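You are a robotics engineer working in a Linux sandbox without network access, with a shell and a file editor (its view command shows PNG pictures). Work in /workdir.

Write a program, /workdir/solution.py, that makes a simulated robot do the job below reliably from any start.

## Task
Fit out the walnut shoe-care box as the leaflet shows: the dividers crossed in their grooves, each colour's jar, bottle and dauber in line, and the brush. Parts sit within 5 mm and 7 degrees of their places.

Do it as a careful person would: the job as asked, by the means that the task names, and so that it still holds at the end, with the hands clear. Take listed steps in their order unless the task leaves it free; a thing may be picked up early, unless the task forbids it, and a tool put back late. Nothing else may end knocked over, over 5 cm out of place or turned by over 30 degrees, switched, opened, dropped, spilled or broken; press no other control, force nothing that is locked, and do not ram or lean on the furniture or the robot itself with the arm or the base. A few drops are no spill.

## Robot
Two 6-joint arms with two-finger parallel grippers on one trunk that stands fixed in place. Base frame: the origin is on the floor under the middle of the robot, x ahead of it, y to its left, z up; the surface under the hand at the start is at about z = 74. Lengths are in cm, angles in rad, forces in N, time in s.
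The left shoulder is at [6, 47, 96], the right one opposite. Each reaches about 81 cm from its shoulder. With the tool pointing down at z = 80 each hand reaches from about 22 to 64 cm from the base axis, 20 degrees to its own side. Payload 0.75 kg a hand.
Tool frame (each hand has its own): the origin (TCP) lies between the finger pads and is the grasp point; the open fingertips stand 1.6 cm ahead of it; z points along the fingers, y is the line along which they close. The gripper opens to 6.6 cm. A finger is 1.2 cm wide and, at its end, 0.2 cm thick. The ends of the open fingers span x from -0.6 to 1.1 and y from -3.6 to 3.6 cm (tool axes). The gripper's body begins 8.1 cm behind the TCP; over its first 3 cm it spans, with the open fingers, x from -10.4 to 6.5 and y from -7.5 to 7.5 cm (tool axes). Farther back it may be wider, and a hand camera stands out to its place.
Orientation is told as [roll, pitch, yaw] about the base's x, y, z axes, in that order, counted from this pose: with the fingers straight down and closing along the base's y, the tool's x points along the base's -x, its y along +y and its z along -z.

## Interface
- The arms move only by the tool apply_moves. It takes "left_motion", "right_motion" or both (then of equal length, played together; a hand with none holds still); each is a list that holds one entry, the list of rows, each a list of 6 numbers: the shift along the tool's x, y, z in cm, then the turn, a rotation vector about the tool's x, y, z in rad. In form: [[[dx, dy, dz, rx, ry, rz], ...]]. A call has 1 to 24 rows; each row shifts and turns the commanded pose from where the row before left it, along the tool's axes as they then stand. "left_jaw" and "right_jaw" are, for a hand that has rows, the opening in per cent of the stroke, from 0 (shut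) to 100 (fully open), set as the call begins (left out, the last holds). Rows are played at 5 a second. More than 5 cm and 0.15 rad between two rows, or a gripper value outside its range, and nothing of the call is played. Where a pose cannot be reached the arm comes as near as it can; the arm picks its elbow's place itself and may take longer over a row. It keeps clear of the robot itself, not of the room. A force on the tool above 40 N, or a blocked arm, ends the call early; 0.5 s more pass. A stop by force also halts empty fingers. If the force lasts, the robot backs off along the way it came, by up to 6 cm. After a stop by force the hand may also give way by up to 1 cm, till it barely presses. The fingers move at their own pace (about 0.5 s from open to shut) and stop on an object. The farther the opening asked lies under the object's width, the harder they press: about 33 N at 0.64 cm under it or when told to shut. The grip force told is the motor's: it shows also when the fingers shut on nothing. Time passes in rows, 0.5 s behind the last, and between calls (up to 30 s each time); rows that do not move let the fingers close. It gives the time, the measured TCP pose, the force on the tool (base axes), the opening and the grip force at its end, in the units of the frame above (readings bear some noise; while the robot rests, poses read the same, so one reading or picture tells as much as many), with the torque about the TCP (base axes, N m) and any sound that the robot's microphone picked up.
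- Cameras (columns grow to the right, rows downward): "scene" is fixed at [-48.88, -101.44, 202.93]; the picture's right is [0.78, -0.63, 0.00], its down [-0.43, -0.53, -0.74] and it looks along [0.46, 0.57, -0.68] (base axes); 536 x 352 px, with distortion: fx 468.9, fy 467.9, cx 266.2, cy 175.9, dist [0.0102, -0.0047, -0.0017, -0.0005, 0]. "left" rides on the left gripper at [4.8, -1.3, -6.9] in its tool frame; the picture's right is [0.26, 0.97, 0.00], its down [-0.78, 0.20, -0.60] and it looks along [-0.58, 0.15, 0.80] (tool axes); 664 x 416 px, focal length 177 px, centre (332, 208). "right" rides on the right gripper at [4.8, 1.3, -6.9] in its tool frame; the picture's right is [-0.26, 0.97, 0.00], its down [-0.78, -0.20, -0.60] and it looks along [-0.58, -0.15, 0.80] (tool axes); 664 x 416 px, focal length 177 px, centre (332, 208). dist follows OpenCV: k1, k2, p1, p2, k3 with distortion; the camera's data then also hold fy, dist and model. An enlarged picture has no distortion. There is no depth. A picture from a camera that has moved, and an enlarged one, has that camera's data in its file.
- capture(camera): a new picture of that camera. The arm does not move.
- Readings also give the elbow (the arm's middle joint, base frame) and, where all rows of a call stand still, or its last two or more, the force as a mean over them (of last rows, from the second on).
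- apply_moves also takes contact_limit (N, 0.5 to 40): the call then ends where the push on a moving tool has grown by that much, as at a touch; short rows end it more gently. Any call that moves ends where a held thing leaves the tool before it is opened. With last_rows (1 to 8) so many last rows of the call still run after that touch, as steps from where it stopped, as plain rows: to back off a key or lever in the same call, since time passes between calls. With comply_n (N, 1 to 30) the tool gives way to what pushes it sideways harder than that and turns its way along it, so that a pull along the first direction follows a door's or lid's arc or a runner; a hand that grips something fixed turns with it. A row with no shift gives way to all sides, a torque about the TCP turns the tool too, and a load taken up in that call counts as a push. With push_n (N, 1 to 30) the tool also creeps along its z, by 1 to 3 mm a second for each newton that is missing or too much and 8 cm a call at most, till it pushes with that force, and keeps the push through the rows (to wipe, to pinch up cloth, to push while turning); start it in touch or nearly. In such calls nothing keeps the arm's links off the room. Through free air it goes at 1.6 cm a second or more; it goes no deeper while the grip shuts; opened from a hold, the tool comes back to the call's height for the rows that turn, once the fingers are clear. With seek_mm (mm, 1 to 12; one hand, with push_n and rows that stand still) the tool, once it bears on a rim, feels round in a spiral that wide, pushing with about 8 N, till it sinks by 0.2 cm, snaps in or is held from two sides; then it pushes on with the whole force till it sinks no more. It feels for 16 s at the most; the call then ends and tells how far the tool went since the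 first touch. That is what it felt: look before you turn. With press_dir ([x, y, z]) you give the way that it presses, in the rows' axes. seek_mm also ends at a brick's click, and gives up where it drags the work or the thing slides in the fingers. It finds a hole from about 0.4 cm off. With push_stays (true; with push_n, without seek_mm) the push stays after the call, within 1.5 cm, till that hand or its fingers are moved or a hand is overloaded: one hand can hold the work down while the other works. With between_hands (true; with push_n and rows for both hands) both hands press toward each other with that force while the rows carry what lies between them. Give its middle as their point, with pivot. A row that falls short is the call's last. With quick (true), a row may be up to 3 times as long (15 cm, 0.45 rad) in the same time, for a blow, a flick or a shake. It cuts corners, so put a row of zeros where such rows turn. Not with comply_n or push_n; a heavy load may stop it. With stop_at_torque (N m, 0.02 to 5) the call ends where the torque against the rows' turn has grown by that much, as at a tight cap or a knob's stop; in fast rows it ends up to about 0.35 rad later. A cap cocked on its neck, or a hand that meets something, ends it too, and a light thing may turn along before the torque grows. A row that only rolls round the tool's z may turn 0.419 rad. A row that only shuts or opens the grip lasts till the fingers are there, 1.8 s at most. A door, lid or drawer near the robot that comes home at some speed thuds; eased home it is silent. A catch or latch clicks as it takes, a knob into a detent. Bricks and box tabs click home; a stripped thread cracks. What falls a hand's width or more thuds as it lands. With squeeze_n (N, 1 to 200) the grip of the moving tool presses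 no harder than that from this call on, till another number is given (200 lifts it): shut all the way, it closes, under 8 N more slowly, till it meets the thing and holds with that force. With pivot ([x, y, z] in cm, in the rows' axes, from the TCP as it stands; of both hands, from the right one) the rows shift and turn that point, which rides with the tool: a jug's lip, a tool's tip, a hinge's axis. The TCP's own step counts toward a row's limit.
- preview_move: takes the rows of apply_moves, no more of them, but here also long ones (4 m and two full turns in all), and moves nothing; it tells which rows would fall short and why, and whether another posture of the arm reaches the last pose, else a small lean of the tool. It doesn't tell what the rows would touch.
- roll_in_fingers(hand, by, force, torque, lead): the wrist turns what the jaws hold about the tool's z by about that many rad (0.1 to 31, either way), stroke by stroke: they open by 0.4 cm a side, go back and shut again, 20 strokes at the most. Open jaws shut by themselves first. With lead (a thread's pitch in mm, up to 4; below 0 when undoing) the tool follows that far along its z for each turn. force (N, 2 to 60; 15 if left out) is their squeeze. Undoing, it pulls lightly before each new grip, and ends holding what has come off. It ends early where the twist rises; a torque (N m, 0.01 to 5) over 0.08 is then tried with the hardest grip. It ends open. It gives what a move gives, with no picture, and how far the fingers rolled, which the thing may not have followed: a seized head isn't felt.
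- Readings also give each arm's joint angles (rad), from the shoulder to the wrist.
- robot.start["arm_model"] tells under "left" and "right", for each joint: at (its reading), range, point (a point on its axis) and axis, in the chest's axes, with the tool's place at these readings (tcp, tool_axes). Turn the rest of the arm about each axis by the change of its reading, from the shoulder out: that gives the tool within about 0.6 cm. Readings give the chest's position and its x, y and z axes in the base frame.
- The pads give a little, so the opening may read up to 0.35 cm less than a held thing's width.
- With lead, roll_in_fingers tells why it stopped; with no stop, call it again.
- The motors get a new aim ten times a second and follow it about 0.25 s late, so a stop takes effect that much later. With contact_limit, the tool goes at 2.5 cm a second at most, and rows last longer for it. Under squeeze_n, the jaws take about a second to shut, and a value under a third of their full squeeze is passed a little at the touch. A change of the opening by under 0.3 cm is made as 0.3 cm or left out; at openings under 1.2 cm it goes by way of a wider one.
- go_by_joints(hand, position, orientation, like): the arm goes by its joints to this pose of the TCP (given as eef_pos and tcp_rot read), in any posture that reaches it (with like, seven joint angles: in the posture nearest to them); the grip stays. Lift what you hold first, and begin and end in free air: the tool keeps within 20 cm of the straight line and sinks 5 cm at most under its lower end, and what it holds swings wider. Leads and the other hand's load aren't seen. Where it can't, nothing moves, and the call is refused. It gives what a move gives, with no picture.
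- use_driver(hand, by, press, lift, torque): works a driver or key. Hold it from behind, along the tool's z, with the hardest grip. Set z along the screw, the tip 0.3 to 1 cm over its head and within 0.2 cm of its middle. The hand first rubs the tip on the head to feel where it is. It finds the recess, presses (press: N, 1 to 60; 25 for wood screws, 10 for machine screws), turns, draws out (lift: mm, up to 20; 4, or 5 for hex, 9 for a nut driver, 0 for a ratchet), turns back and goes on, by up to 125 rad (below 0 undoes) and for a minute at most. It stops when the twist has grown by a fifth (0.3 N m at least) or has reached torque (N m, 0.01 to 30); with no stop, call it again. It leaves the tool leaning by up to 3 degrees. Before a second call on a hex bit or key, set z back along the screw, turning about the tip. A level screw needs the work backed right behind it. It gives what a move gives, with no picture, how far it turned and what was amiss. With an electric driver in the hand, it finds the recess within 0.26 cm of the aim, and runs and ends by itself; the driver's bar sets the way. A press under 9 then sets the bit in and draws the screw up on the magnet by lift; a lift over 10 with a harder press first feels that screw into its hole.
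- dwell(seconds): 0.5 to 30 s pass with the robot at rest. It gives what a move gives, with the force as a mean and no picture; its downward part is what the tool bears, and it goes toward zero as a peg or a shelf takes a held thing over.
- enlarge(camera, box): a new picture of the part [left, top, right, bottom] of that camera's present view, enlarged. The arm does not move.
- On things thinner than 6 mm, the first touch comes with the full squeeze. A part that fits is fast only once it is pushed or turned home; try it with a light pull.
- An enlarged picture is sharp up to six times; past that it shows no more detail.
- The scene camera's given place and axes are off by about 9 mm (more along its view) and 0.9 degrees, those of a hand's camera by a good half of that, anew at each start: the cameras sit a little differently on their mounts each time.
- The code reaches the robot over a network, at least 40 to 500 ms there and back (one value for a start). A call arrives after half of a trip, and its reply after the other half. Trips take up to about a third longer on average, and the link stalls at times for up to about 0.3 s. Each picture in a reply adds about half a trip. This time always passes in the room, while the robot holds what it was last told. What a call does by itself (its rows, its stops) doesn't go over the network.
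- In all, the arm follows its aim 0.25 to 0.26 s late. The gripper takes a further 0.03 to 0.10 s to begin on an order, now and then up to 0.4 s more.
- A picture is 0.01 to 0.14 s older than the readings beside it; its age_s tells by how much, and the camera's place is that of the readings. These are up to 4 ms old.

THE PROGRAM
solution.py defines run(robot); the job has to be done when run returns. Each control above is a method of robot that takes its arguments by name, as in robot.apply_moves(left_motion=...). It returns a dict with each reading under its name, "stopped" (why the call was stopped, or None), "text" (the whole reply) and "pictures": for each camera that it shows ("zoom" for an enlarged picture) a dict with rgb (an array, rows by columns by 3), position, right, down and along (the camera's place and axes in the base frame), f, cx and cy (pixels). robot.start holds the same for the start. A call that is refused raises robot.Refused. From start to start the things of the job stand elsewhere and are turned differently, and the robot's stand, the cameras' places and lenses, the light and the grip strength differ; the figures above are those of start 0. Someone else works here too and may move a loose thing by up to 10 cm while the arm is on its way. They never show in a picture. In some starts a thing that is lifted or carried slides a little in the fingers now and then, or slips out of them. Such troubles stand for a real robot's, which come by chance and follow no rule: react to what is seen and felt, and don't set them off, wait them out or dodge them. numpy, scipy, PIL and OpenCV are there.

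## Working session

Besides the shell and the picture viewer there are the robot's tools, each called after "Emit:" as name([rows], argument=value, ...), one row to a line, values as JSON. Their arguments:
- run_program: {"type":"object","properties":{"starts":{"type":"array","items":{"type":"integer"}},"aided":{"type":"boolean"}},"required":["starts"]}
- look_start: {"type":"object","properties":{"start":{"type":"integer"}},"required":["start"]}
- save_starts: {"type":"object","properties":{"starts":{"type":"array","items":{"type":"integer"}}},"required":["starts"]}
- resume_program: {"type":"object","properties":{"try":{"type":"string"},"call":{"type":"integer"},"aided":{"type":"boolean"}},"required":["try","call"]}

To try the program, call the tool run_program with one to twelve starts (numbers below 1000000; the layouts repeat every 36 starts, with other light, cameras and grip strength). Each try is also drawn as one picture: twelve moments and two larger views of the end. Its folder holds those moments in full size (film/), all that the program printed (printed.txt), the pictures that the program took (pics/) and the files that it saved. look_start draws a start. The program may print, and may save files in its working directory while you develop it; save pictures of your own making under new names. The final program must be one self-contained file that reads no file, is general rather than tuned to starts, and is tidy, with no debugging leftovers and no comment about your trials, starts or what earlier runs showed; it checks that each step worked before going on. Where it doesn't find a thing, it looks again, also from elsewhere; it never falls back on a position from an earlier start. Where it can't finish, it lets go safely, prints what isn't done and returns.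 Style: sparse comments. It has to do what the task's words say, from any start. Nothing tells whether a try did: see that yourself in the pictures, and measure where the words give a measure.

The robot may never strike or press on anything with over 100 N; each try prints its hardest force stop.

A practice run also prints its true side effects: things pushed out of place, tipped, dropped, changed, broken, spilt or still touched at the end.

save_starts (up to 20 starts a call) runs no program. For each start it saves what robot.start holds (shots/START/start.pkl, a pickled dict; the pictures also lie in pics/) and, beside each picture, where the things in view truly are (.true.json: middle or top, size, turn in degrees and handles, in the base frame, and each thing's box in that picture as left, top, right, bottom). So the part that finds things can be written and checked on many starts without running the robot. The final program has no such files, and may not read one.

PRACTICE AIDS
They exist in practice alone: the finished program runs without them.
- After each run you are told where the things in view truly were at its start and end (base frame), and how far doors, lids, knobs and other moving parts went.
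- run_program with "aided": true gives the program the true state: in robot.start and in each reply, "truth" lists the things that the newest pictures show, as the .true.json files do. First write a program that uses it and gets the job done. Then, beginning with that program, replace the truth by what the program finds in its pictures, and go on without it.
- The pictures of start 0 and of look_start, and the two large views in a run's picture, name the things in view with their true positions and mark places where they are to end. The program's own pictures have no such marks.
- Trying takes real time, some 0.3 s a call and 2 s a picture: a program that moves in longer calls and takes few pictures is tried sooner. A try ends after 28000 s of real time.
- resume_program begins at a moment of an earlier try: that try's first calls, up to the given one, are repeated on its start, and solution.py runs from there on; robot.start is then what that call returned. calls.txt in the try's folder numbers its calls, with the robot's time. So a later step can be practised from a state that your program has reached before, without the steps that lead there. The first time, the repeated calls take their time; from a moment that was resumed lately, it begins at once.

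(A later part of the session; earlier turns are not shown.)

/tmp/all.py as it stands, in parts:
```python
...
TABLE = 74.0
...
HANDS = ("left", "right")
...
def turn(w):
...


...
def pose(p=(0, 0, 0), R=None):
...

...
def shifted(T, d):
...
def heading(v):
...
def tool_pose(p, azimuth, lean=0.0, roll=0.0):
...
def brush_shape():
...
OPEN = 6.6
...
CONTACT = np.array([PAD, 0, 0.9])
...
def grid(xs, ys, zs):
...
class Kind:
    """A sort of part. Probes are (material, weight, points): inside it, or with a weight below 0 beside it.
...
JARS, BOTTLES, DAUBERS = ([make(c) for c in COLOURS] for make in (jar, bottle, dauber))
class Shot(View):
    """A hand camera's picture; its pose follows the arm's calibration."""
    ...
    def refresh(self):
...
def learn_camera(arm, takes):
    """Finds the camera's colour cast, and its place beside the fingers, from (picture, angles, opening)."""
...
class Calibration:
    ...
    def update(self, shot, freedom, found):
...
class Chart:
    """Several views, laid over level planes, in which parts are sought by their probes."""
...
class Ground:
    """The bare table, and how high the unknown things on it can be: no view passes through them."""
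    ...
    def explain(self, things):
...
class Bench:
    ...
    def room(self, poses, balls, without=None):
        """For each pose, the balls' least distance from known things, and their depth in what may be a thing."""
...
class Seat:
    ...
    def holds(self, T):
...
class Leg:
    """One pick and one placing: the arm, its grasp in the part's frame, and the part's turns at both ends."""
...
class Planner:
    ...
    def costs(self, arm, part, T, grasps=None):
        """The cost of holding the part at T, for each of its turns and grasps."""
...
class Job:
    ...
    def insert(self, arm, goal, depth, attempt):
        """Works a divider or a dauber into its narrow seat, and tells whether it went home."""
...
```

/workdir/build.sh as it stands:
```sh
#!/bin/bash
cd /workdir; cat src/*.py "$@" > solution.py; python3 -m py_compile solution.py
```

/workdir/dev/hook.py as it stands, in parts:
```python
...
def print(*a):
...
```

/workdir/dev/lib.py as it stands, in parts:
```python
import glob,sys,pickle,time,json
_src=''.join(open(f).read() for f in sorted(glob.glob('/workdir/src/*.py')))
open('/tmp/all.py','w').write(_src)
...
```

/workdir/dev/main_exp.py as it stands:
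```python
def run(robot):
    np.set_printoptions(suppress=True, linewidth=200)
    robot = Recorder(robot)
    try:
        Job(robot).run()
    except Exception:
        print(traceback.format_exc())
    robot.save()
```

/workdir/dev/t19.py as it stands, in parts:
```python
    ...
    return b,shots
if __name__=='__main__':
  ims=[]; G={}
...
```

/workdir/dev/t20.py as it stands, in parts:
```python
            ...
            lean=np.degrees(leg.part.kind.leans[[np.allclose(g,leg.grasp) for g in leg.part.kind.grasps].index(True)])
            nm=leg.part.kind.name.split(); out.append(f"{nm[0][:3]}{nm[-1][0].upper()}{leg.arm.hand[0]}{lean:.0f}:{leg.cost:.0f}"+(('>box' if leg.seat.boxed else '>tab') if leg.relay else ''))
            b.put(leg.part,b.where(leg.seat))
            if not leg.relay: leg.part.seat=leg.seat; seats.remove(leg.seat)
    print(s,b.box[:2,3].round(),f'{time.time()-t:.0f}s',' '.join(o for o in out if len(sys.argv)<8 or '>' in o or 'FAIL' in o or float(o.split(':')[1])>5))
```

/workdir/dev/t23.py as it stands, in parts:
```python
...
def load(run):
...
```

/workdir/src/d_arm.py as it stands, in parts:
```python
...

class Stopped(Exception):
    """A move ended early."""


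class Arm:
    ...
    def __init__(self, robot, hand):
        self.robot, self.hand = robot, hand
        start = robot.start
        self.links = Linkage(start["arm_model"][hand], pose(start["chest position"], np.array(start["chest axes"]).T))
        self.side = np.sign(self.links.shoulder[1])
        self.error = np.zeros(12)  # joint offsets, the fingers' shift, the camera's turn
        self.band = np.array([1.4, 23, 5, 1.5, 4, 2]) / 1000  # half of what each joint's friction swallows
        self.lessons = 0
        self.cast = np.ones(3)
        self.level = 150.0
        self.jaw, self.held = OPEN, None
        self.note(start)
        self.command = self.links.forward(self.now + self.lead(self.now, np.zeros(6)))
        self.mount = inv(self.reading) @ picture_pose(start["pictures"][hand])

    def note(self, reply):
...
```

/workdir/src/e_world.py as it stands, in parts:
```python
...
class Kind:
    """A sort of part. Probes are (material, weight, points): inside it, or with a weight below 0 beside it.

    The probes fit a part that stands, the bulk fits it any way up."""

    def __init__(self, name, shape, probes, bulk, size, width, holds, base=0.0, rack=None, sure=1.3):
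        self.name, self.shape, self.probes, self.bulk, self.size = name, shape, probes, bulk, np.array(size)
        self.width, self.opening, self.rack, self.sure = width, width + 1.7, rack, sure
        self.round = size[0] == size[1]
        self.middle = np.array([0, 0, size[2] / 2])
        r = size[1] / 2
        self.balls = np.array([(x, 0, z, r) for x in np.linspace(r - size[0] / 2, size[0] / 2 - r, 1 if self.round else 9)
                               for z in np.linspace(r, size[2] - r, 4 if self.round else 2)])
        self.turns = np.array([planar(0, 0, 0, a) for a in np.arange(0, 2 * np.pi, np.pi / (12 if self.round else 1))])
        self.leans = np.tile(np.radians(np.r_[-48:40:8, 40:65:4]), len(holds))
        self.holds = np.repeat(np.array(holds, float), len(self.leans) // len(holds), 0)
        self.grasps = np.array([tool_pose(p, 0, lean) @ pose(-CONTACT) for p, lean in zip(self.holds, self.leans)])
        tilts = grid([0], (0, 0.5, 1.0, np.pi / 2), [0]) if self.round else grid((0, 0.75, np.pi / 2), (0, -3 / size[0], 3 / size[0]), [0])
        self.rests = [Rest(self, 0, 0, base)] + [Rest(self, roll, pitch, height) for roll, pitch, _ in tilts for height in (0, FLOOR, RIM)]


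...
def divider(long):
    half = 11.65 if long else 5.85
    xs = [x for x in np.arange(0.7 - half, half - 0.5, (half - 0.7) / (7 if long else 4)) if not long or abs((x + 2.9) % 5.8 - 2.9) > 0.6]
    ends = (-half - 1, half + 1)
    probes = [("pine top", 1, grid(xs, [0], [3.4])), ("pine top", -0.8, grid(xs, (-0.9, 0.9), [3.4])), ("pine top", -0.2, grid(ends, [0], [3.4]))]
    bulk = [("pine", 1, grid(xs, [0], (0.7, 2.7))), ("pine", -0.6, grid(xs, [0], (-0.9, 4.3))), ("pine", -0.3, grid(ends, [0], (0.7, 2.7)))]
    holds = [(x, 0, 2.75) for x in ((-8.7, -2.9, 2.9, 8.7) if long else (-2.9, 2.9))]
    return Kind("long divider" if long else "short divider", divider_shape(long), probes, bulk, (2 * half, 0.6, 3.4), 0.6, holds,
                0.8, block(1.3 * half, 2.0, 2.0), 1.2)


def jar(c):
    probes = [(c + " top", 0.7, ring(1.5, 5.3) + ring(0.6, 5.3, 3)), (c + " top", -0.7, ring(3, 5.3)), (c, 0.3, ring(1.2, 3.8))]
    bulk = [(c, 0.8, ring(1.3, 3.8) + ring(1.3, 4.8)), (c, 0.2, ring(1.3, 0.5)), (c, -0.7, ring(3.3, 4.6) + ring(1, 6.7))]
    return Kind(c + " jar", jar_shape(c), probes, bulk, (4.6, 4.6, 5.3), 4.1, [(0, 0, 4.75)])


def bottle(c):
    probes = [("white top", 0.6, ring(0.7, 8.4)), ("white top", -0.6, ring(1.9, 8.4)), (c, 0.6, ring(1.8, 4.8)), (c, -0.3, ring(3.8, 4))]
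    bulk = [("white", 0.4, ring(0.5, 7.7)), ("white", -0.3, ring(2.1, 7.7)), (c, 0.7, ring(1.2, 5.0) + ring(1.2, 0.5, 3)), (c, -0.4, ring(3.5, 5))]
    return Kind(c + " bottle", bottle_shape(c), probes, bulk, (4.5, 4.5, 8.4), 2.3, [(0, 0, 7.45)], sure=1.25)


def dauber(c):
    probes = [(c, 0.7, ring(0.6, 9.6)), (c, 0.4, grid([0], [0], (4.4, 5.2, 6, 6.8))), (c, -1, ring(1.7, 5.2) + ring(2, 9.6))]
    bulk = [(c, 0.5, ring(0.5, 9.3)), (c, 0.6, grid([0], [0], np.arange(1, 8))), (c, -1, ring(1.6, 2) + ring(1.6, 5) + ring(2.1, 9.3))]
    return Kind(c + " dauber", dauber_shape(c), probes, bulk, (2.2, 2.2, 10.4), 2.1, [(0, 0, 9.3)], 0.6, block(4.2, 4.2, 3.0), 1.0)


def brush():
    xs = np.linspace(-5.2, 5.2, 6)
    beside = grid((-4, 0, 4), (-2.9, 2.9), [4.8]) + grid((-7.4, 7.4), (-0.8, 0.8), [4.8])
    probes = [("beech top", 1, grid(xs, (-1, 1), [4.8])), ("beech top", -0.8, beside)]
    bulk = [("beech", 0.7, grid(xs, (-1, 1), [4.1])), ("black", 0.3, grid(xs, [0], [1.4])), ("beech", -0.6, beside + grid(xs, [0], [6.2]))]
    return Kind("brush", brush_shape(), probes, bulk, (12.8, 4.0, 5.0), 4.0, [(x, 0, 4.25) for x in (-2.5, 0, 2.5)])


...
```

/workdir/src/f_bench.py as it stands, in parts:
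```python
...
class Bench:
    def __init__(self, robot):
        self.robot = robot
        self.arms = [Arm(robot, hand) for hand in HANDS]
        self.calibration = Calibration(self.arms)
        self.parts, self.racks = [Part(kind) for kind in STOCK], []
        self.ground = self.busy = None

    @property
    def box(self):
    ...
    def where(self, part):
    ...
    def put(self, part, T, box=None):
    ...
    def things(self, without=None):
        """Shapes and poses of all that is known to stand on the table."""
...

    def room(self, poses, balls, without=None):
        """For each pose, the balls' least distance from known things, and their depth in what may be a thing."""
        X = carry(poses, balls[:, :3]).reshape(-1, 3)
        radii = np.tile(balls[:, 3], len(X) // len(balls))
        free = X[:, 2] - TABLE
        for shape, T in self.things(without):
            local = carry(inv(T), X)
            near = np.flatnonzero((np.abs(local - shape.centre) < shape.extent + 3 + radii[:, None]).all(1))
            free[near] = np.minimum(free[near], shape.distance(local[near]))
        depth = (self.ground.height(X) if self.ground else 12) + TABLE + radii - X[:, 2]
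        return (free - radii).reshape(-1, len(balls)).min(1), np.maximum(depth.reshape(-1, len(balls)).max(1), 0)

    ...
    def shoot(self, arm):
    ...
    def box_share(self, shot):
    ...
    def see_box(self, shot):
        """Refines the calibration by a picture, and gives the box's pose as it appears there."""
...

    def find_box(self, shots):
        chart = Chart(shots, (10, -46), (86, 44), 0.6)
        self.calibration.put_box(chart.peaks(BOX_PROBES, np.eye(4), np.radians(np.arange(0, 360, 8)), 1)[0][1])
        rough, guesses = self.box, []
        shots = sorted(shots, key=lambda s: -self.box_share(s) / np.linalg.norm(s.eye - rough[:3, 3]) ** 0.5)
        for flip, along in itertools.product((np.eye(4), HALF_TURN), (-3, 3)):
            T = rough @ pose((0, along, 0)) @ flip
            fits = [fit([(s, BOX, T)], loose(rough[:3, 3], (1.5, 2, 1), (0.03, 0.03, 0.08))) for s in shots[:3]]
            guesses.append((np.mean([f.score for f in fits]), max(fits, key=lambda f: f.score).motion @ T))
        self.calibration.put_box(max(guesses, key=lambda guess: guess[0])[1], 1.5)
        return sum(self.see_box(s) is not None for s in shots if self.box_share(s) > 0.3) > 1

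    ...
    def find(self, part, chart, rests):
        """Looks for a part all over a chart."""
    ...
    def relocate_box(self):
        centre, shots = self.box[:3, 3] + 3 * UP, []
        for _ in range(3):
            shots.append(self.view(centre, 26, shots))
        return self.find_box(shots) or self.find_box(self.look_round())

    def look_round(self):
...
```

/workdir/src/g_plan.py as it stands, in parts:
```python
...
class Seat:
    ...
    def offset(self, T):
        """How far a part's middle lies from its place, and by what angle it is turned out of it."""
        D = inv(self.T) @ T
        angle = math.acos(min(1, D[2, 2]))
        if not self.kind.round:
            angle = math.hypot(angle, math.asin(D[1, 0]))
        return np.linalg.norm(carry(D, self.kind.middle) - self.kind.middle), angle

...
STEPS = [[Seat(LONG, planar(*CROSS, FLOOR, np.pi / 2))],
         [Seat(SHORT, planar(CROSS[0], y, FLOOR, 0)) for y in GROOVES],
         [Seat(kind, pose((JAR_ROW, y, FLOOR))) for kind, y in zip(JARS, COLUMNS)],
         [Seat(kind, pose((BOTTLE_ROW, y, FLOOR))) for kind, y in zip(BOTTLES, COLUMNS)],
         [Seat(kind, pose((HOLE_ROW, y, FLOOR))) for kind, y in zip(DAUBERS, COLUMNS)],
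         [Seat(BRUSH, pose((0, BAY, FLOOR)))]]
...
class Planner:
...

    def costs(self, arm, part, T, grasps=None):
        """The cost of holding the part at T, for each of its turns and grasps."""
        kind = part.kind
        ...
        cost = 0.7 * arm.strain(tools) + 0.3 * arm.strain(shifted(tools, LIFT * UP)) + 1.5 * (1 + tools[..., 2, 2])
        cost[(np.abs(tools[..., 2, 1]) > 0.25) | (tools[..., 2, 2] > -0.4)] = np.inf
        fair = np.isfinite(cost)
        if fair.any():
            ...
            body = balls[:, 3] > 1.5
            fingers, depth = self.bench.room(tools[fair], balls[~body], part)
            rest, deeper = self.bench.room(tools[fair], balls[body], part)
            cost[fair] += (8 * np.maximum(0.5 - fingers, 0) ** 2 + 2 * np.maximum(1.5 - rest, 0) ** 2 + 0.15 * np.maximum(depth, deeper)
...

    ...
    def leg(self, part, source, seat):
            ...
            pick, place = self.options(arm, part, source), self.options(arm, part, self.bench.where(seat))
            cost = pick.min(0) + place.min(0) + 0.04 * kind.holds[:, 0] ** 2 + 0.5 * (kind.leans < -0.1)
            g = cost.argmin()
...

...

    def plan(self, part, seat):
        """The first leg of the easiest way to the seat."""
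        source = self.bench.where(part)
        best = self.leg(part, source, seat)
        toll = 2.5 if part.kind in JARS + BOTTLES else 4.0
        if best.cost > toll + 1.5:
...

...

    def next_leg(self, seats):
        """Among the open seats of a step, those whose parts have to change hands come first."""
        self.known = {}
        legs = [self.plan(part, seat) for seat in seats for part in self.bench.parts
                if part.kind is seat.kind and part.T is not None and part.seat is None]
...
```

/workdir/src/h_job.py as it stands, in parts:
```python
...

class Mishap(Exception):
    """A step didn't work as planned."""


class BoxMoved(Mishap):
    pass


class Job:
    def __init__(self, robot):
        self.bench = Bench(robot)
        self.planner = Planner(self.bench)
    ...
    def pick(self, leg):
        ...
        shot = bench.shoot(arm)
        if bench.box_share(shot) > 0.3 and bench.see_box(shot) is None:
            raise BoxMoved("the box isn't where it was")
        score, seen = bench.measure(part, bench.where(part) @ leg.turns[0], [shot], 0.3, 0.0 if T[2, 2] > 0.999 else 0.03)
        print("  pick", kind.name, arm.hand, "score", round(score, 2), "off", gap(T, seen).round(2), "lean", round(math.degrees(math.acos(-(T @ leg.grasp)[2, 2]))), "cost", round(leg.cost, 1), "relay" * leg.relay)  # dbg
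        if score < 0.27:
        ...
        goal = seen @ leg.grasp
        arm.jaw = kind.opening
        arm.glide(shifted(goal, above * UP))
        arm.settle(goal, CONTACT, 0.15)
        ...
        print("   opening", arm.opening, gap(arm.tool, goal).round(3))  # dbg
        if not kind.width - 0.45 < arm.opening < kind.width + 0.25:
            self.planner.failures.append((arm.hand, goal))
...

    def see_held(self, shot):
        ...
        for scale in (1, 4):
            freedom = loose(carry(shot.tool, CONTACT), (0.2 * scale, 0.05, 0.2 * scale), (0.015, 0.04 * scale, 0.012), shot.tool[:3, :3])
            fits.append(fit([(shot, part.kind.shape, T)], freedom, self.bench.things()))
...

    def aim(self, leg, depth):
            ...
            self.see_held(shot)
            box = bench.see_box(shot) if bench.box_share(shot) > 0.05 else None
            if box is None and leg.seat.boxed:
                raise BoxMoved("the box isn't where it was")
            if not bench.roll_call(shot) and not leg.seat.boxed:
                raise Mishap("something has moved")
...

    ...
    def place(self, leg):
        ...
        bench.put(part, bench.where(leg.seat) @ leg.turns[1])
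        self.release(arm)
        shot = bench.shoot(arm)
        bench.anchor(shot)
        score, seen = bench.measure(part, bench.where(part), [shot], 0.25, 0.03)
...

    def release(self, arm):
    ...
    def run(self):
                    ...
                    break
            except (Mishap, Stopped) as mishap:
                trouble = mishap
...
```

```bash
cd /workdir && grep -h "find brush" runs/02*/log.txt runs/019*/log.txt | cut -c1-100; grep -H "pick brush" runs/02*/log.txt runs/019*/log.txt | cut -c1-150; cat dev/t14.py | head -20; python3 - <<'E'
import json,glob
for s in range(36):
    for f in glob.glob(f'/workdir/shots/{s}/pics/*.true.json'):
        d=json.load(open(f)); L=d if isinstance(d,list) else d.get('things',d)
        b=[t for t in L if 'brush' in t['name']]
        if b: print(s,b[0]['centre'],b[0]['yaw'],end=' | '); break
E
```

```text
   find brush 1 1.84 0.61 [ 60.64 -31.75  76.47   0.     0.     1.  ]
   find brush 1 1.89 0.64 [ 44.2  -22.67  76.45   0.     0.     1.  ]
   find brush 1 1.92 0.64 [ 56.27 -24.88  76.48   0.     0.     1.  ]
   find brush 1 2.02 0.71 [ 54.83 -31.65  76.33   0.     0.     1.  ]
   find brush 1 1.86 0.6 [ 52.63 -14.72  76.36   0.     0.     1.  ]
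   find brush 1 1.93 0.65 [57.17 -1.54 76.43  0.    0.    1.  ]
   find brush 1 1.81 0.58 [66.94 -9.39 76.44  0.    0.    1.  ]
   find brush 1 1.89 0.63 [ 43.32 -29.1   76.47   0.     0.     1.  ]
   find brush 1 1.87 0.62 [ 56.52 -24.18  76.47   0.     0.     1.  ]
   find brush 1 1.91 0.63 [ 57.23 -14.83  76.48   0.     0.     1.  ]
   find brush 1 1.92 0.65 [ 50.64 -32.72  76.36   0.     0.     1.  ]
   find brush 1 1.78 0.57 [ 57.55 -26.47  76.5    0.     0.     1.  ]
   find brush 1 1.92 0.65 [ 47.98 -20.16  76.43   0.     0.     1.  ]
   find brush 1.75 0.54 [ 50.1 -24.1  74.2]
   find brush 1.66 0.49 [ 60.6 -31.6  74. ]
   find brush 1.87 0.63 [ 50.6 -32.6  73.9]
   find brush 1.66 0.48 [ 64.2 -18.3  74. ]
   find brush 1.59 0.43 [ 57.7 -16.8  74.1]
runs/020_start10/log.txt:  pick brush right score 0.71 off [-0.    0.08 -0.05  0.    0.    0.  ] lean 0 cost 1.3 
runs/020_start9/log.txt:  pick brush right score 0.66 off [-0.09  0.07 -0.03  0.    0.   -0.01] lean 0 cost 1.4 
runs/021_start0/log.txt:  pick brush right score 0.7 off [-0.05  0.01 -0.06  0.    0.    0.  ] lean 0 cost 1.3 
runs/021_start11/log.txt:  pick brush right score 0.69 off [ 0.06  0.06 -0.09  0.    0.    0.01] lean 0 cost 1.5 
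runs/021_start14/log.txt:  pick brush right score 0.61 off [-0.04 -0.05 -0.03  0.    0.    0.  ] lean 24 cost 7.0 relay
runs/021_start14/log.txt:  pick brush left score 0.77 off [ 0.04  0.11  0.06  0.    0.   -0.  ] lean 8 cost 2.3 
runs/021_start4/log.txt:  pick brush right score 0.62 off [-0.06  0.07  0.05  0.    0.   -0.01] lean 16 cost 2.5 
runs/021_start5/log.txt:  pick brush right score 0.73 off [-0.05 -0.02 -0.04  0.    0.    0.01] lean 0 cost 8.8 relay
runs/021_start5/log.txt:  pick brush left score 0.72 off [0.01 0.1  0.12 0.   0.   0.  ] lean 16 cost 4.8 
runs/021_start8/log.txt:  pick brush right score 0.66 off [ 0.01  0.03 -0.08  0.    0.   -0.  ] lean 0 cost 1.3 
runs/019_start1/log.txt:  pick brush right score 0.41 off [-0.09  0.15  0.12  0.    0.    0.01] lean 0 
runs/019_start1/log.txt:  pick brush right score 0.48 off [-0.05  0.01  0.35  0.    0.   -0.01] lean 0 
runs/019_start1/log.txt:  pick brush right score 0.54 off [-0.04  0.09  0.15  0.    0.   -0.01] lean 0 
runs/019_start1/log.txt:  pick brush right score 0.58 off [ 0.07  0.07  0.08  0.    0.   -0.01] lean 0 
runs/019_start1/log.txt:  pick brush right score 0.58 off [-0.02  0.01  0.01  0.    0.    0.  ] lean 0 
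runs/019_start1/log.txt:  pick brush right score 0.58 off [-0.01  0.15 -0.01  0.    0.   -0.01] lean 0 
runs/019_start1/log.txt:  pick brush right score 0.56 off [ 0.06  0.14  0.01  0.    0.   -0.01] lean 0 
runs/019_start1/log.txt:  pick brush right score 0.59 off [-0.03  0.13  0.01  0.    0.   -0.  ] lean 0 
runs/019_start1/log.txt:  pick brush right score 0.56 off [ 0.    0.04  0.01  0.    0.   -0.01] lean 0 
runs/019_start1/log.txt:  pick brush right score 0.57 off [ 0.01  0.09 -0.02  0.    0.   -0.01] lean 0 
runs/019_start1/log.txt:  pick brush right score 0.57 off [ 0.01  0.11  0.02  0.    0.   -0.01] lean 0 
runs/019_start1/log.txt:  pick brush right score 0.58 off [-0.    0.09  0.    0.    0.   -0.01] lean 0 
runs/019_start1/log.txt:  pick brush right score 0.58 off [ 0.05  0.08 -0.01  0.    0.   -0.01] lean 0 
runs/019_start1/log.txt:  pick brush right score 0.6 off [ 0.01  0.11  0.01  0.    0.   -0.01] lean 0 
runs/019_start1/log.txt:  pick brush right score 0.58 off [-0.02  0.1  -0.    0.    0.   -0.01] lean 0 
runs/019_start1/log.txt:  pick brush right score 0.58 off [ 0.01  0.12  0.01  0.    0.   -0.01] lean 0 
runs/019_start5/log.txt:  pick brush right score 0.41 off [-0.05 -0.    0.13  0.    0.    0.01] lean 0 relay
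runs/019_start5/log.txt:  pick brush right score 0.4 off [-0.03  0.11  0.05  0.    0.    0.  ] lean 0 relay
runs/019_start5/log.txt:  pick brush right score 0.51 off [-0.01  0.02  0.45  0.    0.   -0.01] lean 0 relay
runs/019_start5/log.txt:  pick brush right score 0.59 off [ 0.12  0.08  0.24  0.    0.   -0.  ] lean 0 relay
runs/019_start5/log.txt:  pick brush right score 0.62 off [ 0.04  0.1   0.09  0.    0.   -0.  ] lean 0 relay
runs/019_start5/log.txt:  pick brush right score 0.62 off [ 0.02  0.2  -0.    0.    0.    0.  ] lean 0 relay
runs/019_start5/log.txt:  pick brush right score 0.62 off [ 0.03  0.14  0.06  0.    0.   -0.01] lean 0 relay
runs/019_start5/log.txt:  pick brush right score 0.61 off [ 0.04  0.09  0.02  0.    0.   -0.  ] lean 0 relay
runs/019_start5/log.txt:  pick brush right score 0.61 off [ 0.03  0.15 -0.02  0.    0.    0.  ] lean 0 relay
runs/019_start5/log.txt:  pick brush right score 0.62 off [-0.01  0.06  0.01  0.    0.   -0.01] lean 0 relay
runs/019_start5/log.txt:  pick brush right score 0.61 off [-0.05  0.12  0.    0.    0.   -0.  ] lean 0 relay
runs/019_start5/log.txt:  pick brush right score 0.61 off [ 0.04  0.14  0.    0.    0.   -0.  ] lean 0 relay
runs/019_start5/log.txt:  pick brush right score 0.6 off [-0.03  0.09  0.01  0.    0.   -0.  ] lean 0 relay
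runs/019_start5/log.txt:  pick brush right score 0.61 off [ 0.04  0.12 -0.    0.    0.   -0.01] lean 0 relay
runs/019_start5/log.txt:  pick brush right score 0.61 off [-0.03  0.19 -0.01  0.    0.   -0.  ] lean 0 relay
runs/019_start5/log.txt:  pick brush right score 0.62 off [ 0.02  0.07  0.03  0.    0.   -0.  ] lean 0 relay
runs/019_start6/log.txt:  pick brush right score 0.0 off [ 0.01  0.12  0.    0.    0.   -0.  ] lean 24 
runs/019_start6/log.txt:  pick brush right score 0.37 off [-0.12  0.25  0.16  0.    0.   -0.02] lean 8 
runs/019_start6/log.txt:  pick brush right score 0.39 off [-0.08  0.09  0.19  0.    0.    0.  ] lean 8 
runs/019_start6/log.txt:  pick brush right score 0.52 off [-0.06  0.24  0.33  0.    0.    0.  ] lean 8 
runs/019_start6/log.txt:  pick brush right score 0.55 off [-0.01  0.19  0.13  0.    0.   -0.03] lean 8 
runs/019_start6/log.txt:  pick brush right score 0.57 off [ 0.08  0.14  0.08  0.    0.   -0.01] lean 8 
runs/019_start6/log.txt:  pick brush right score 0.57 off [ 0.12  0.14  0.    0.    0.   -0.01] lean 8 
runs/019_start6/log.txt:  pick brush right score 0.56 off [ 0.05  0.16 -0.03  0.    0.    0.01] lean 8 
runs/019_start6/log.txt:  pick brush right score 0.57 off [ 0.06  0.04 -0.01  0.    0.    0.01] lean 8 
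runs/019_start6/log.txt:  pick brush right score 0.57 off [ 0.03  0.12 -0.01  0.    0.    0.01] lean 8 
runs/019_start6/log.txt:  pick brush right score 0.56 off [-0.06 -0.1  -0.09  0.    0.   -0.01] lean 16 
runs/019_start6/log.txt:  pick brush right score 0.56 off [-0.02  0.09  0.    0.    0.   -0.  ] lean 16 
runs/019_start6/log.txt:  pick brush right score 0.53 off [-0.   -0.02  0.01  0.    0.    0.  ] lean 16 
runs/019_start6/log.txt:  pick brush right score 0.55 off [ 0.05 -0.09  0.    0.    0.   -0.  ] lean 16 
runs/019_start6/log.txt:  pick brush right score 0.55 off [ 0.11  0.02  0.03  0.    0.   -0.  ] lean 16 
runs/019_start6/log.txt:  pick brush right score 0.56 off [ 0.1   0.08 -0.02  0.    0.    0.02] lean 16 
from t12 import *
def truth(s):
    out={}
    for t in json.load(open(f'shots/{s%36}/pics/000_scene.true.json'))['things']+sum([json.load(open(f'shots/{s%36}/pics/000_{h}.true.json'))['things'] for h in HANDS],[]):
        n=t['name'].replace('polish ','').replace('tint ','').replace('buffing ','').replace('walnut shoe-care ','')
        T=planar(t['centre'][0],t['centre'][1],t['foot_top_z'][0],np.radians(t['yaw']+(90 if n=='box' else 0)))
        if not any(np.linalg.norm(T[:3,3]-U[:3,3])<.3 for U in out.get(n,[])): out.setdefault(n,[]).append(T)
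    if 'blue dauber' not in out: out['blue dauber']=[between(out['black dauber'][0],out['brown dauber'][0],.5)]
    return out
def calibrated(s,verbose=False):
    R,arms,takes=load(f'runs/016_start{s}/rec.pkl')
    shots=[]
    for h in HANDS:
        learn_camera(arms[h],takes[h][:6]); shots+=[Shot(arms[h],*k) for k in takes[h]]
    first=shots[:6]+shots[10:16]
    B=Chart(first,(28,-28),(68,26),0.6,18).peaks(BOX,np.eye(4),np.radians(np.arange(0,360,8)),1)[0][1]
    cal=Calibration([arms[h] for h in HANDS])
    probe=carry(B,grid((-6,0,6),(-12,-6,0,6,12),[4]))
    order=sorted(shots,key=lambda v:-v.sees(probe).mean()/np.linalg.norm(v.eye-B[:3,3])**.5)
    cands=[]
```

```bash
cd /workdir && cp -r src src_021 && python3 - <<'E'
import re
def sub(f,a,b,n=1):
    s=open(f).read(); assert s.count(a)>=1,(f,a); s=s.replace(a,b) if n==0 else s.replace(a,b,n); open(f,'w').write(s)
B,P,J,D='src/f_bench.py','src/g_plan.py','src/h_job.py','src/d_arm.py'
sub(J,'''class Mishap(Exception):
    """A step didn't work as planned."""


class BoxMoved(Mishap):
    pass


''','')
sub(D,'''class Stopped(Exception):
    """A move ended early."""
''','''class Mishap(Exception):
    """A step didn't work as planned."""


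class Stopped(Mishap):
    """A move ended early."""


class BoxMoved(Mishap):
    """A picture doesn't show the box where it should."""
''')
sub(J,'except (Mishap, Stopped) as','except Mishap as')
sub(B,'''        self.ground = self.busy = None
''','''        self.ground = self.busy = None
        self.just_found = False
''')
sub(B,'''    def find_box(self, shots):''','''    def check_box(self, shot):
        """The box's pose as a picture shows it, or as it is known where the picture can't tell."""
        share = self.box_share(shot)
        appears = self.see_box(shot) if share > 0.05 else None
        if appears is None and share > 0.3 and not self.just_found:
            raise BoxMoved("the box isn't where it was")
        return self.box if appears is None else appears

    def find_box(self, shots):''')
sub(B,'''        return self.find_box(shots) or self.find_box(self.look_round())''','''        self.just_found = self.find_box(shots) or self.find_box(self.look_round())
        return self.just_found''')
sub(J,'''        if bench.box_share(shot) > 0.3 and bench.see_box(shot) is None:
            raise BoxMoved("the box isn't where it was")
''','''        bench.check_box(shot)
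''')
sub(J,'''            box = bench.see_box(shot) if bench.box_share(shot) > 0.05 else None
            if box is None and leg.seat.boxed:
                raise BoxMoved("the box isn't where it was")
''','''            box = bench.check_box(shot)
''')
sub(J,'''        self.release(arm)
        shot = bench.shoot(arm)
''','''        self.release(arm)
        shot, bench.just_found = bench.shoot(arm), False
''')
sub(J,'math.acos(-(T @ leg.grasp)[2, 2])','math.acos(min(1, -(T @ leg.grasp)[2, 2]))')
sub(P,'''        angle = math.acos(min(1, D[2, 2]))
        if not self.kind.round:
            angle = math.hypot(angle, math.asin(D[1, 0]))
''','''        angle = math.atan2(np.linalg.norm(D[:2, 2]), D[2, 2])
        if not self.kind.round:
            angle = math.hypot(angle, math.atan2(D[1, 0], abs(D[0, 0])))
''')
E
cat > dev/state.py <<'E'
from lib import *
import io,contextlib
class Fake:
    def __init__(self,start): self.start=start
class Replay:
    """Gives the recorded replies in order."""
    def __init__(self,R): self.start,self.calls,self.i=R['start'],R['calls'],0
    def __getattr__(self,name):
        def call(**k):
            n,_,r=self.calls[self.i]; self.i+=1; assert n==name,(n,name,self.i)
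            r=dict(r); r['pictures']={c:dict(p,rgb=cv2.imdecode(p['rgb'],1)) for c,p in r['pictures'].items()}
            return r
        return call
def surveyed(run):
    """The bench after the survey of a recorded run, from its pictures."""
    R=pickle.load(open(glob.glob(f'/workdir/runs/{run}')[0]+'/rec.pkl','rb'))
    b=Bench(Fake(R['start'])); takes={h:[] for h in HANDS}; order=[]
    for n,k,r in R['calls']:
        if n=='capture' and len(order)<20:
            h=k['camera']; a=b.arms[HANDS.index(h)]; a.note(r); p=r['pictures'][h]
            takes[h].append((dict(p,rgb=cv2.imdecode(p['rgb'],1)),a.now,a.opening)); order.append(h)
    with contextlib.redirect_stdout(io.StringIO()):
        shots=[]
        for a in b.arms:
            learn_camera(a,takes[a.hand][:6]); shots+=[Shot(a,*k) for k in takes[a.hand]]
        b.find_box(shots)
        for v in shots: v.refresh()
        chart=Chart(shots); b.ground=Ground(chart,b.box)
        for p in b.parts: b.find(p,chart,p.kind.rests[:1])
    b.racks=[(p.kind.rack,shifted(p.T,(0,0,TABLE-p.T[2,3]))) for p in b.parts if p.T is not None and p.kind.rack]
    b.ground.explain(b.things())
    return b
def cached(run):
    f=f'/workdir/dev/cache/{run}.pkl'
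    if not glob.glob(f):
        b=surveyed(run)
        pickle.dump(dict(start={k:v for k,v in b.robot.start.items()},place=b.calibration.place,parts=[p.T for p in b.parts],ground=b.ground.__dict__,errors=[a.error for a in b.arms]),open(f,'wb'))
    S=pickle.load(open(f,'rb')); b=Bench(Fake(S['start'])); b.calibration.place=S['place']
    for a,e in zip(b.arms,S['errors']): a.error=e
    for p,T in zip(b.parts,S['parts']):
        if T is not None: b.put(p,T)
    b.racks=[(p.kind.rack,shifted(p.T,(0,0,TABLE-p.T[2,3]))) for p in b.parts if p.T is not None and p.kind.rack]
    b.ground=Ground.__new__(Ground); b.ground.__dict__.update(S['ground'])
    return b
E
mkdir -p dev/cache; cat > dev/t30.py <<'E'
from state import *
for run in sys.argv[1:]:
    b=cached(run); P=Planner(b); br=b.parts[-1]; out=[]
    for seats in STEPS[:-1]:
        for seat in seats:
            p=[p for p in b.parts if p.kind is seat.kind and p.seat is None][0]; b.put(p,b.where(seat)); p.seat=seat
        P.known={}; leg=P.plan(br,STEPS[-1][0]); out.append(f"{leg.cost:.1f}{'r'*leg.relay}")
    print(run,br.T[:2,3].round(),round(np.degrees(heading(br.T[:3,0]))),'box',b.box[:2,3].round(),out)
E
python3 dev/t30.py 021_start{0,3,4,5,7,8,11,12,13,14} 020_start{2,9,10} 019_start{1,6}
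```

```text
Traceback (most recent call last):
  File "/workdir/dev/t30.py", line 3, in <module>
    b=cached(run); P=Planner(b); br=b.parts[-1]; out=[]
  File "/workdir/dev/state.py", line 36, in cached
    b=surveyed(run)
  File "/workdir/dev/state.py", line 20, in surveyed
    h=k['camera']; a=b.arms[HANDS.index(h)]; a.note(r); p=r['pictures'][h]
                                             ~~~~~~^^^
  File "/tmp/all.py", line 654, in note
    R = Rotation.from_euler("xyz", reply[self.hand + "_tcp_rot"]).as_matrix() @ DOWN_TOOL
                                   ~~~~~^^^^^^^^^^^^^^^^^^^^^^^^
KeyError: 'left_tcp_rot'
```

```bash
cd /workdir && python3 - <<'E'
s=open('dev/state.py').read()
s=s.replace("""        if n=='capture' and len(order)<20:
            h=k['camera']; a=b.arms[HANDS.index(h)]; a.note(r);""","""        if n=='apply_moves': b.arms['right_motion' in k].note(r)
        if n=='capture' and len(order)<20:
            h=k['camera']; a=b.arms[HANDS.index(h)];""")
open('dev/state.py','w').write(s)
E
python3 dev/t30.py 021_start{0,3,4,5,7,8,11,12,13,14} 020_start{2,9,10} 019_start{1,6}
```

```text
021_start0 [ 55. -32.] -3 box [43. -8.] ['4.9', '4.9', '4.9', '5.2', '1.3']
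021_start3 [ 57. -24.] -5 box [51. -4.] ['4.3', '4.3', '4.3', '4.3', '1.3']
021_start4 [ 57. -15.] 86 box [44. -5.] ['2.7', '2.7', '2.7', '2.7', '2.5']
021_start5 [ 51. -33.] -4 box [47. -9.] ['inf', 'inf', 'inf', 'inf', '8.8r']
021_start7 [ 58. -26.] 30 box [49. -2.] ['1.9', '1.9', '1.9', '2.2', '1.3']
021_start8 [ 48. -20.] 5 box [49.  1.] ['4.2', '4.2', '4.2', '4.2', '1.3']
021_start11 [ 53. -15.] 4 box [46.  5.] ['4.0', '4.0', '4.1', '4.1', '1.5']
021_start12 [57. -2.] 108 box [43. -4.] ['7.2r', '7.2r', '7.2r', '7.5r', 'inf']
021_start13 [67. -9.] 92 box [46. 10.] ['inf', 'inf', 'inf', 'inf', 'inf']
021_start14 [ 43. -29.] 4 box [42. -9.] ['3.1', '3.1', '3.1', '3.4', '7.0r']
020_start2 [ 44. -23.] 1 box [44. -3.] ['1.1', '1.1', '1.1', '1.3', '1.3']
020_start9 [ 56. -25.] 105 box [ 40. -14.] ['1.2', '1.2', '1.2', '1.4', '1.4']
020_start10 [ 61. -32.] 0 box [ 52. -11.] ['1.3', '1.3', '1.3', '1.3', '1.3']
019_start1 [ 50. -24.] 7 box [43. -4.] ['1.6', '1.6', '1.6', '1.6', '1.3']
019_start6 [ 64. -18.] 3 box [52.  1.] ['3.2', '3.2', '3.2', '3.2', '2.7']
```

```bash
cd /workdir && cat > dev/ed.py <<'E'
def sub(f,a,b,n=1):
    s=open(f).read(); assert s.count(a)>=1,(f,a); s=s.replace(a,b) if n==0 else s.replace(a,b,n); open(f,'w').write(s)
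A,S,V,D,W,B,P,J=['/workdir/src/'+n+'.py' for n in 'a_geometry b_shapes c_vision d_arm e_world f_bench g_plan h_job'.split()]
E
python3 - <<'E'
import sys; sys.path.insert(0,'dev')
from ed import *
sub(W,'''        self.leans = np.tile(np.radians(np.r_[-48:40:8, 40:65:4]), len(holds))
        self.holds = np.repeat(np.array(holds, float), len(self.leans) // len(holds), 0)
        self.grasps = np.array([tool_pose(p, 0, lean) @ pose(-CONTACT) for p, lean in zip(self.holds, self.leans)])
''','''        ways = list(itertools.product(holds, np.radians(np.r_[-48:40:8, 40:65:4])))
        self.grasps = np.array([pose((x, 0, z), turn([cant, 0, 0])) @ tool_pose((0, 0, 0), 0, lean) @ pose(-CONTACT) for (x, z, cant), lean in ways])
        self.awkward = np.array([0.04 * x * x + 0.5 * (lean < -0.1) + 3 * bool(cant) + 4 * abs(cant) for (x, _, cant), lean in ways])
        self.slant = 0.25 + max(cant for _, _, cant in holds)
''')
sub(W,"holds = [(x, 0, 2.75) for x","holds = [(x, 2.75, 0) for x")
sub(W,"[(0, 0, 4.75)]","[(0, 4.75, 0)]"); sub(W,"[(0, 0, 7.45)]","[(0, 7.45, 0)]"); sub(W,"[(0, 0, 9.3)]","[(0, 9.3, 0)]")
sub(W,'''    return Kind("brush", brush_shape(), probes, bulk, (12.8, 4.0, 5.0), 4.0, [(x, 0, 4.25) for x in (-2.5, 0, 2.5)])''',
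'''    holds = grid((-2.5, 0, 2.5), [4.25], [0]) + grid((-2.5, 0, 2.5), [3.95], (-0.55, -0.35, 0.35, 0.55))
    return Kind("brush", brush_shape(), probes, bulk, (12.8, 4.0, 5.0), 4.0, holds)''')
sub(W,'''    The probes fit a part that stands, the bulk fits it any way up."""''','''    The probes fit a part that stands, the bulk fits it any way up. Holds are (x, z, the fingers' cant about x)."""''')
sub(P,"> 0.25) |","> kind.slant) |")
sub(P," + 0.04 * kind.holds[:, 0] ** 2 + 0.5 * (kind.leans < -0.1)"," + kind.awkward")
sub(P,"def costs(self, arm, part, T, grasps=None):","def costs(self, arm, part, T, grasps=None, more=()):")
sub(P,"balls[~body], part)","balls[~body], part, more)"); sub(P,"balls[body], part)","balls[body], part, more)")
sub(B,"def room(self, poses, balls, without=None):","def room(self, poses, balls, without=None, more=()):")
sub(B,'''        for shape, T in self.things(without):
            local''','''        for shape, T in self.things(without) + list(more):
            local''')
sub(P,'''    def plan(self, part, seat):
        """The first leg of the easiest way to the seat."""
        source = self.bench.where(part)
        best = self.leg(part, source, seat)
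''','''    def plan(self, part, seat, direct=True):
        """The first leg of the easiest way to the seat."""
        source = self.bench.where(part)
        best = self.leg(part, source, seat) if direct else Leg(np.inf)
''')
sub(P,'''    def next_leg(self, seats):
        """Among the open seats of a step, those whose parts have to change hands come first."""
        self.known = {}
        legs =''','''    def bars(self, seats, part):
        """Tells whether filling the seats would put a loose part out of the hands' reach."""
        bench = self.bench
        if part.T is None or part.seat:
            return False
        coming = [(seat.kind.shape, bench.where(seat)) for seat in seats]
        now, later = (min(self.costs(arm, part, bench.where(part), more=more).min() for arm in bench.arms) for more in ((), coming))
        return later > now + 3

    def next_leg(self, seats):
        """Among the open seats of a step, those whose parts have to change hands come first."""
        self.known = {}
        brush = self.bench.parts[-1]
        if seats[0].kind in DAUBERS and self.bars(seats, brush):
            leg = self.plan(brush, STEPS[-1][0], direct=False)
            if np.isfinite(leg.cost):
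                return leg
        legs =''')
sub(J,'''        arm.jaw = kind.opening
''','''        cant = abs(leg.grasp[2, 1])
        arm.jaw = min(OPEN, kind.opening + 2.5 * cant)
''')
sub(J,"< arm.opening < kind.width + 0.25:","< arm.opening < kind.width + 0.25 + cant:")
sub(J,"(0.015, 0.04 * scale, 0.012)","(0.015 + 0.15 * scale * abs(grasp[2, 1]), 0.04 * scale, 0.012)")
E
cat > dev/t30.py <<'E'
from state import *
def show(leg):
    g=leg.grasp; nm=leg.part.kind.name.split()
    return f"{nm[0][:3]}{nm[-1][0].upper()}{leg.arm.hand[0]}{np.degrees(np.arcsin(g[0,2])):.0f}"+(f"c{np.degrees(np.arcsin(g[2,1])):.0f}" if abs(g[2,1])>.01 else '')+f":{leg.cost:.0f}"+(('>box' if leg.seat.boxed else '>tab') if leg.relay else '')
def whole(b,limit=5):
    P=Planner(b); out=[]
    for seats in STEPS:
        seats=list(seats); n=0
        while seats and n<12:
            n+=1
            leg=P.next_leg(seats)
            if leg is None: out.append('FAIL:'+','.join(x.kind.name for x in seats)); break
            if leg.cost>limit or leg.relay: out.append(show(leg))
            b.put(leg.part,b.where(leg.seat))
            if not leg.relay: leg.part.seat=leg.seat; seats.remove(leg.seat)
    return out
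if __name__=='__main__':
  for run in sys.argv[1:]:
    t=time.time(); b=cached(run); o=whole(b); print(run,f'{time.time()-t:.0f}s',' '.join(o))
E
python3 dev/t30.py 021_start{0,3,4,5,7,8,11,12,13,14} 020_start{2,9,10} 019_start{1,6}
```

```text
021_start0 2s 
021_start3 3s shoDr0:5>tab
021_start4 2s 
021_start5 3s blaBl0:3>tab bruBr0:9>tab
021_start7 1s 
021_start8 4s shoDr0:5>tab shoDr0:5>tab blaDr24:6>box
021_start11 3s shoDr0:5>tab shoDr16:5>tab blaDr32:6>box FAIL:red dauber
021_start12 2s bruBr-40c20:14>tab
021_start13 5s shoDr0:5>tab shoDr0:5>tab shoDr0:5>tab broDr40:6>box blaDr40:6>box bruBr24c-32:14>tab
021_start14 3s blaBl0:3>tab bruBr24:7>tab
020_start2 2s 
020_start9 2s 
020_start10 3s bluJl40:4>tab redBl0:3>tab bluBl16:3>tab
019_start1 2s 
019_start6 2s shoDr0:5>tab blaDr44:8>box
```

```bash
cd /workdir && python3 - <<'E'
import sys; sys.path.insert(0,'dev')
from ed import *
sub(P,'''        now, later = (min(self.costs(arm, part, bench.where(part), more=more).min() for arm in bench.arms) for more in ((), coming))
        return later > now + 3
''','''        now, later = (np.min([self.costs(arm, part, bench.where(part), more=more) + part.kind.awkward for arm in bench.arms])
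                      for more in ((), coming))
        return later > now + 2
''')
E
python3 dev/t30.py 021_start{12,13,4} && ./build.sh dev/hook.py dev/main_exp.py && python3 -c "import ast;ast.parse(open('solution.py').read())"
```

```text
021_start12 3s bruBl40:7>tab
021_start13 5s shoDr0:5>tab shoDr0:5>tab shoDr0:5>tab broDr40:6>box blaDr40:6>box bruBr24c-32:14>tab
021_start4 2s 
```

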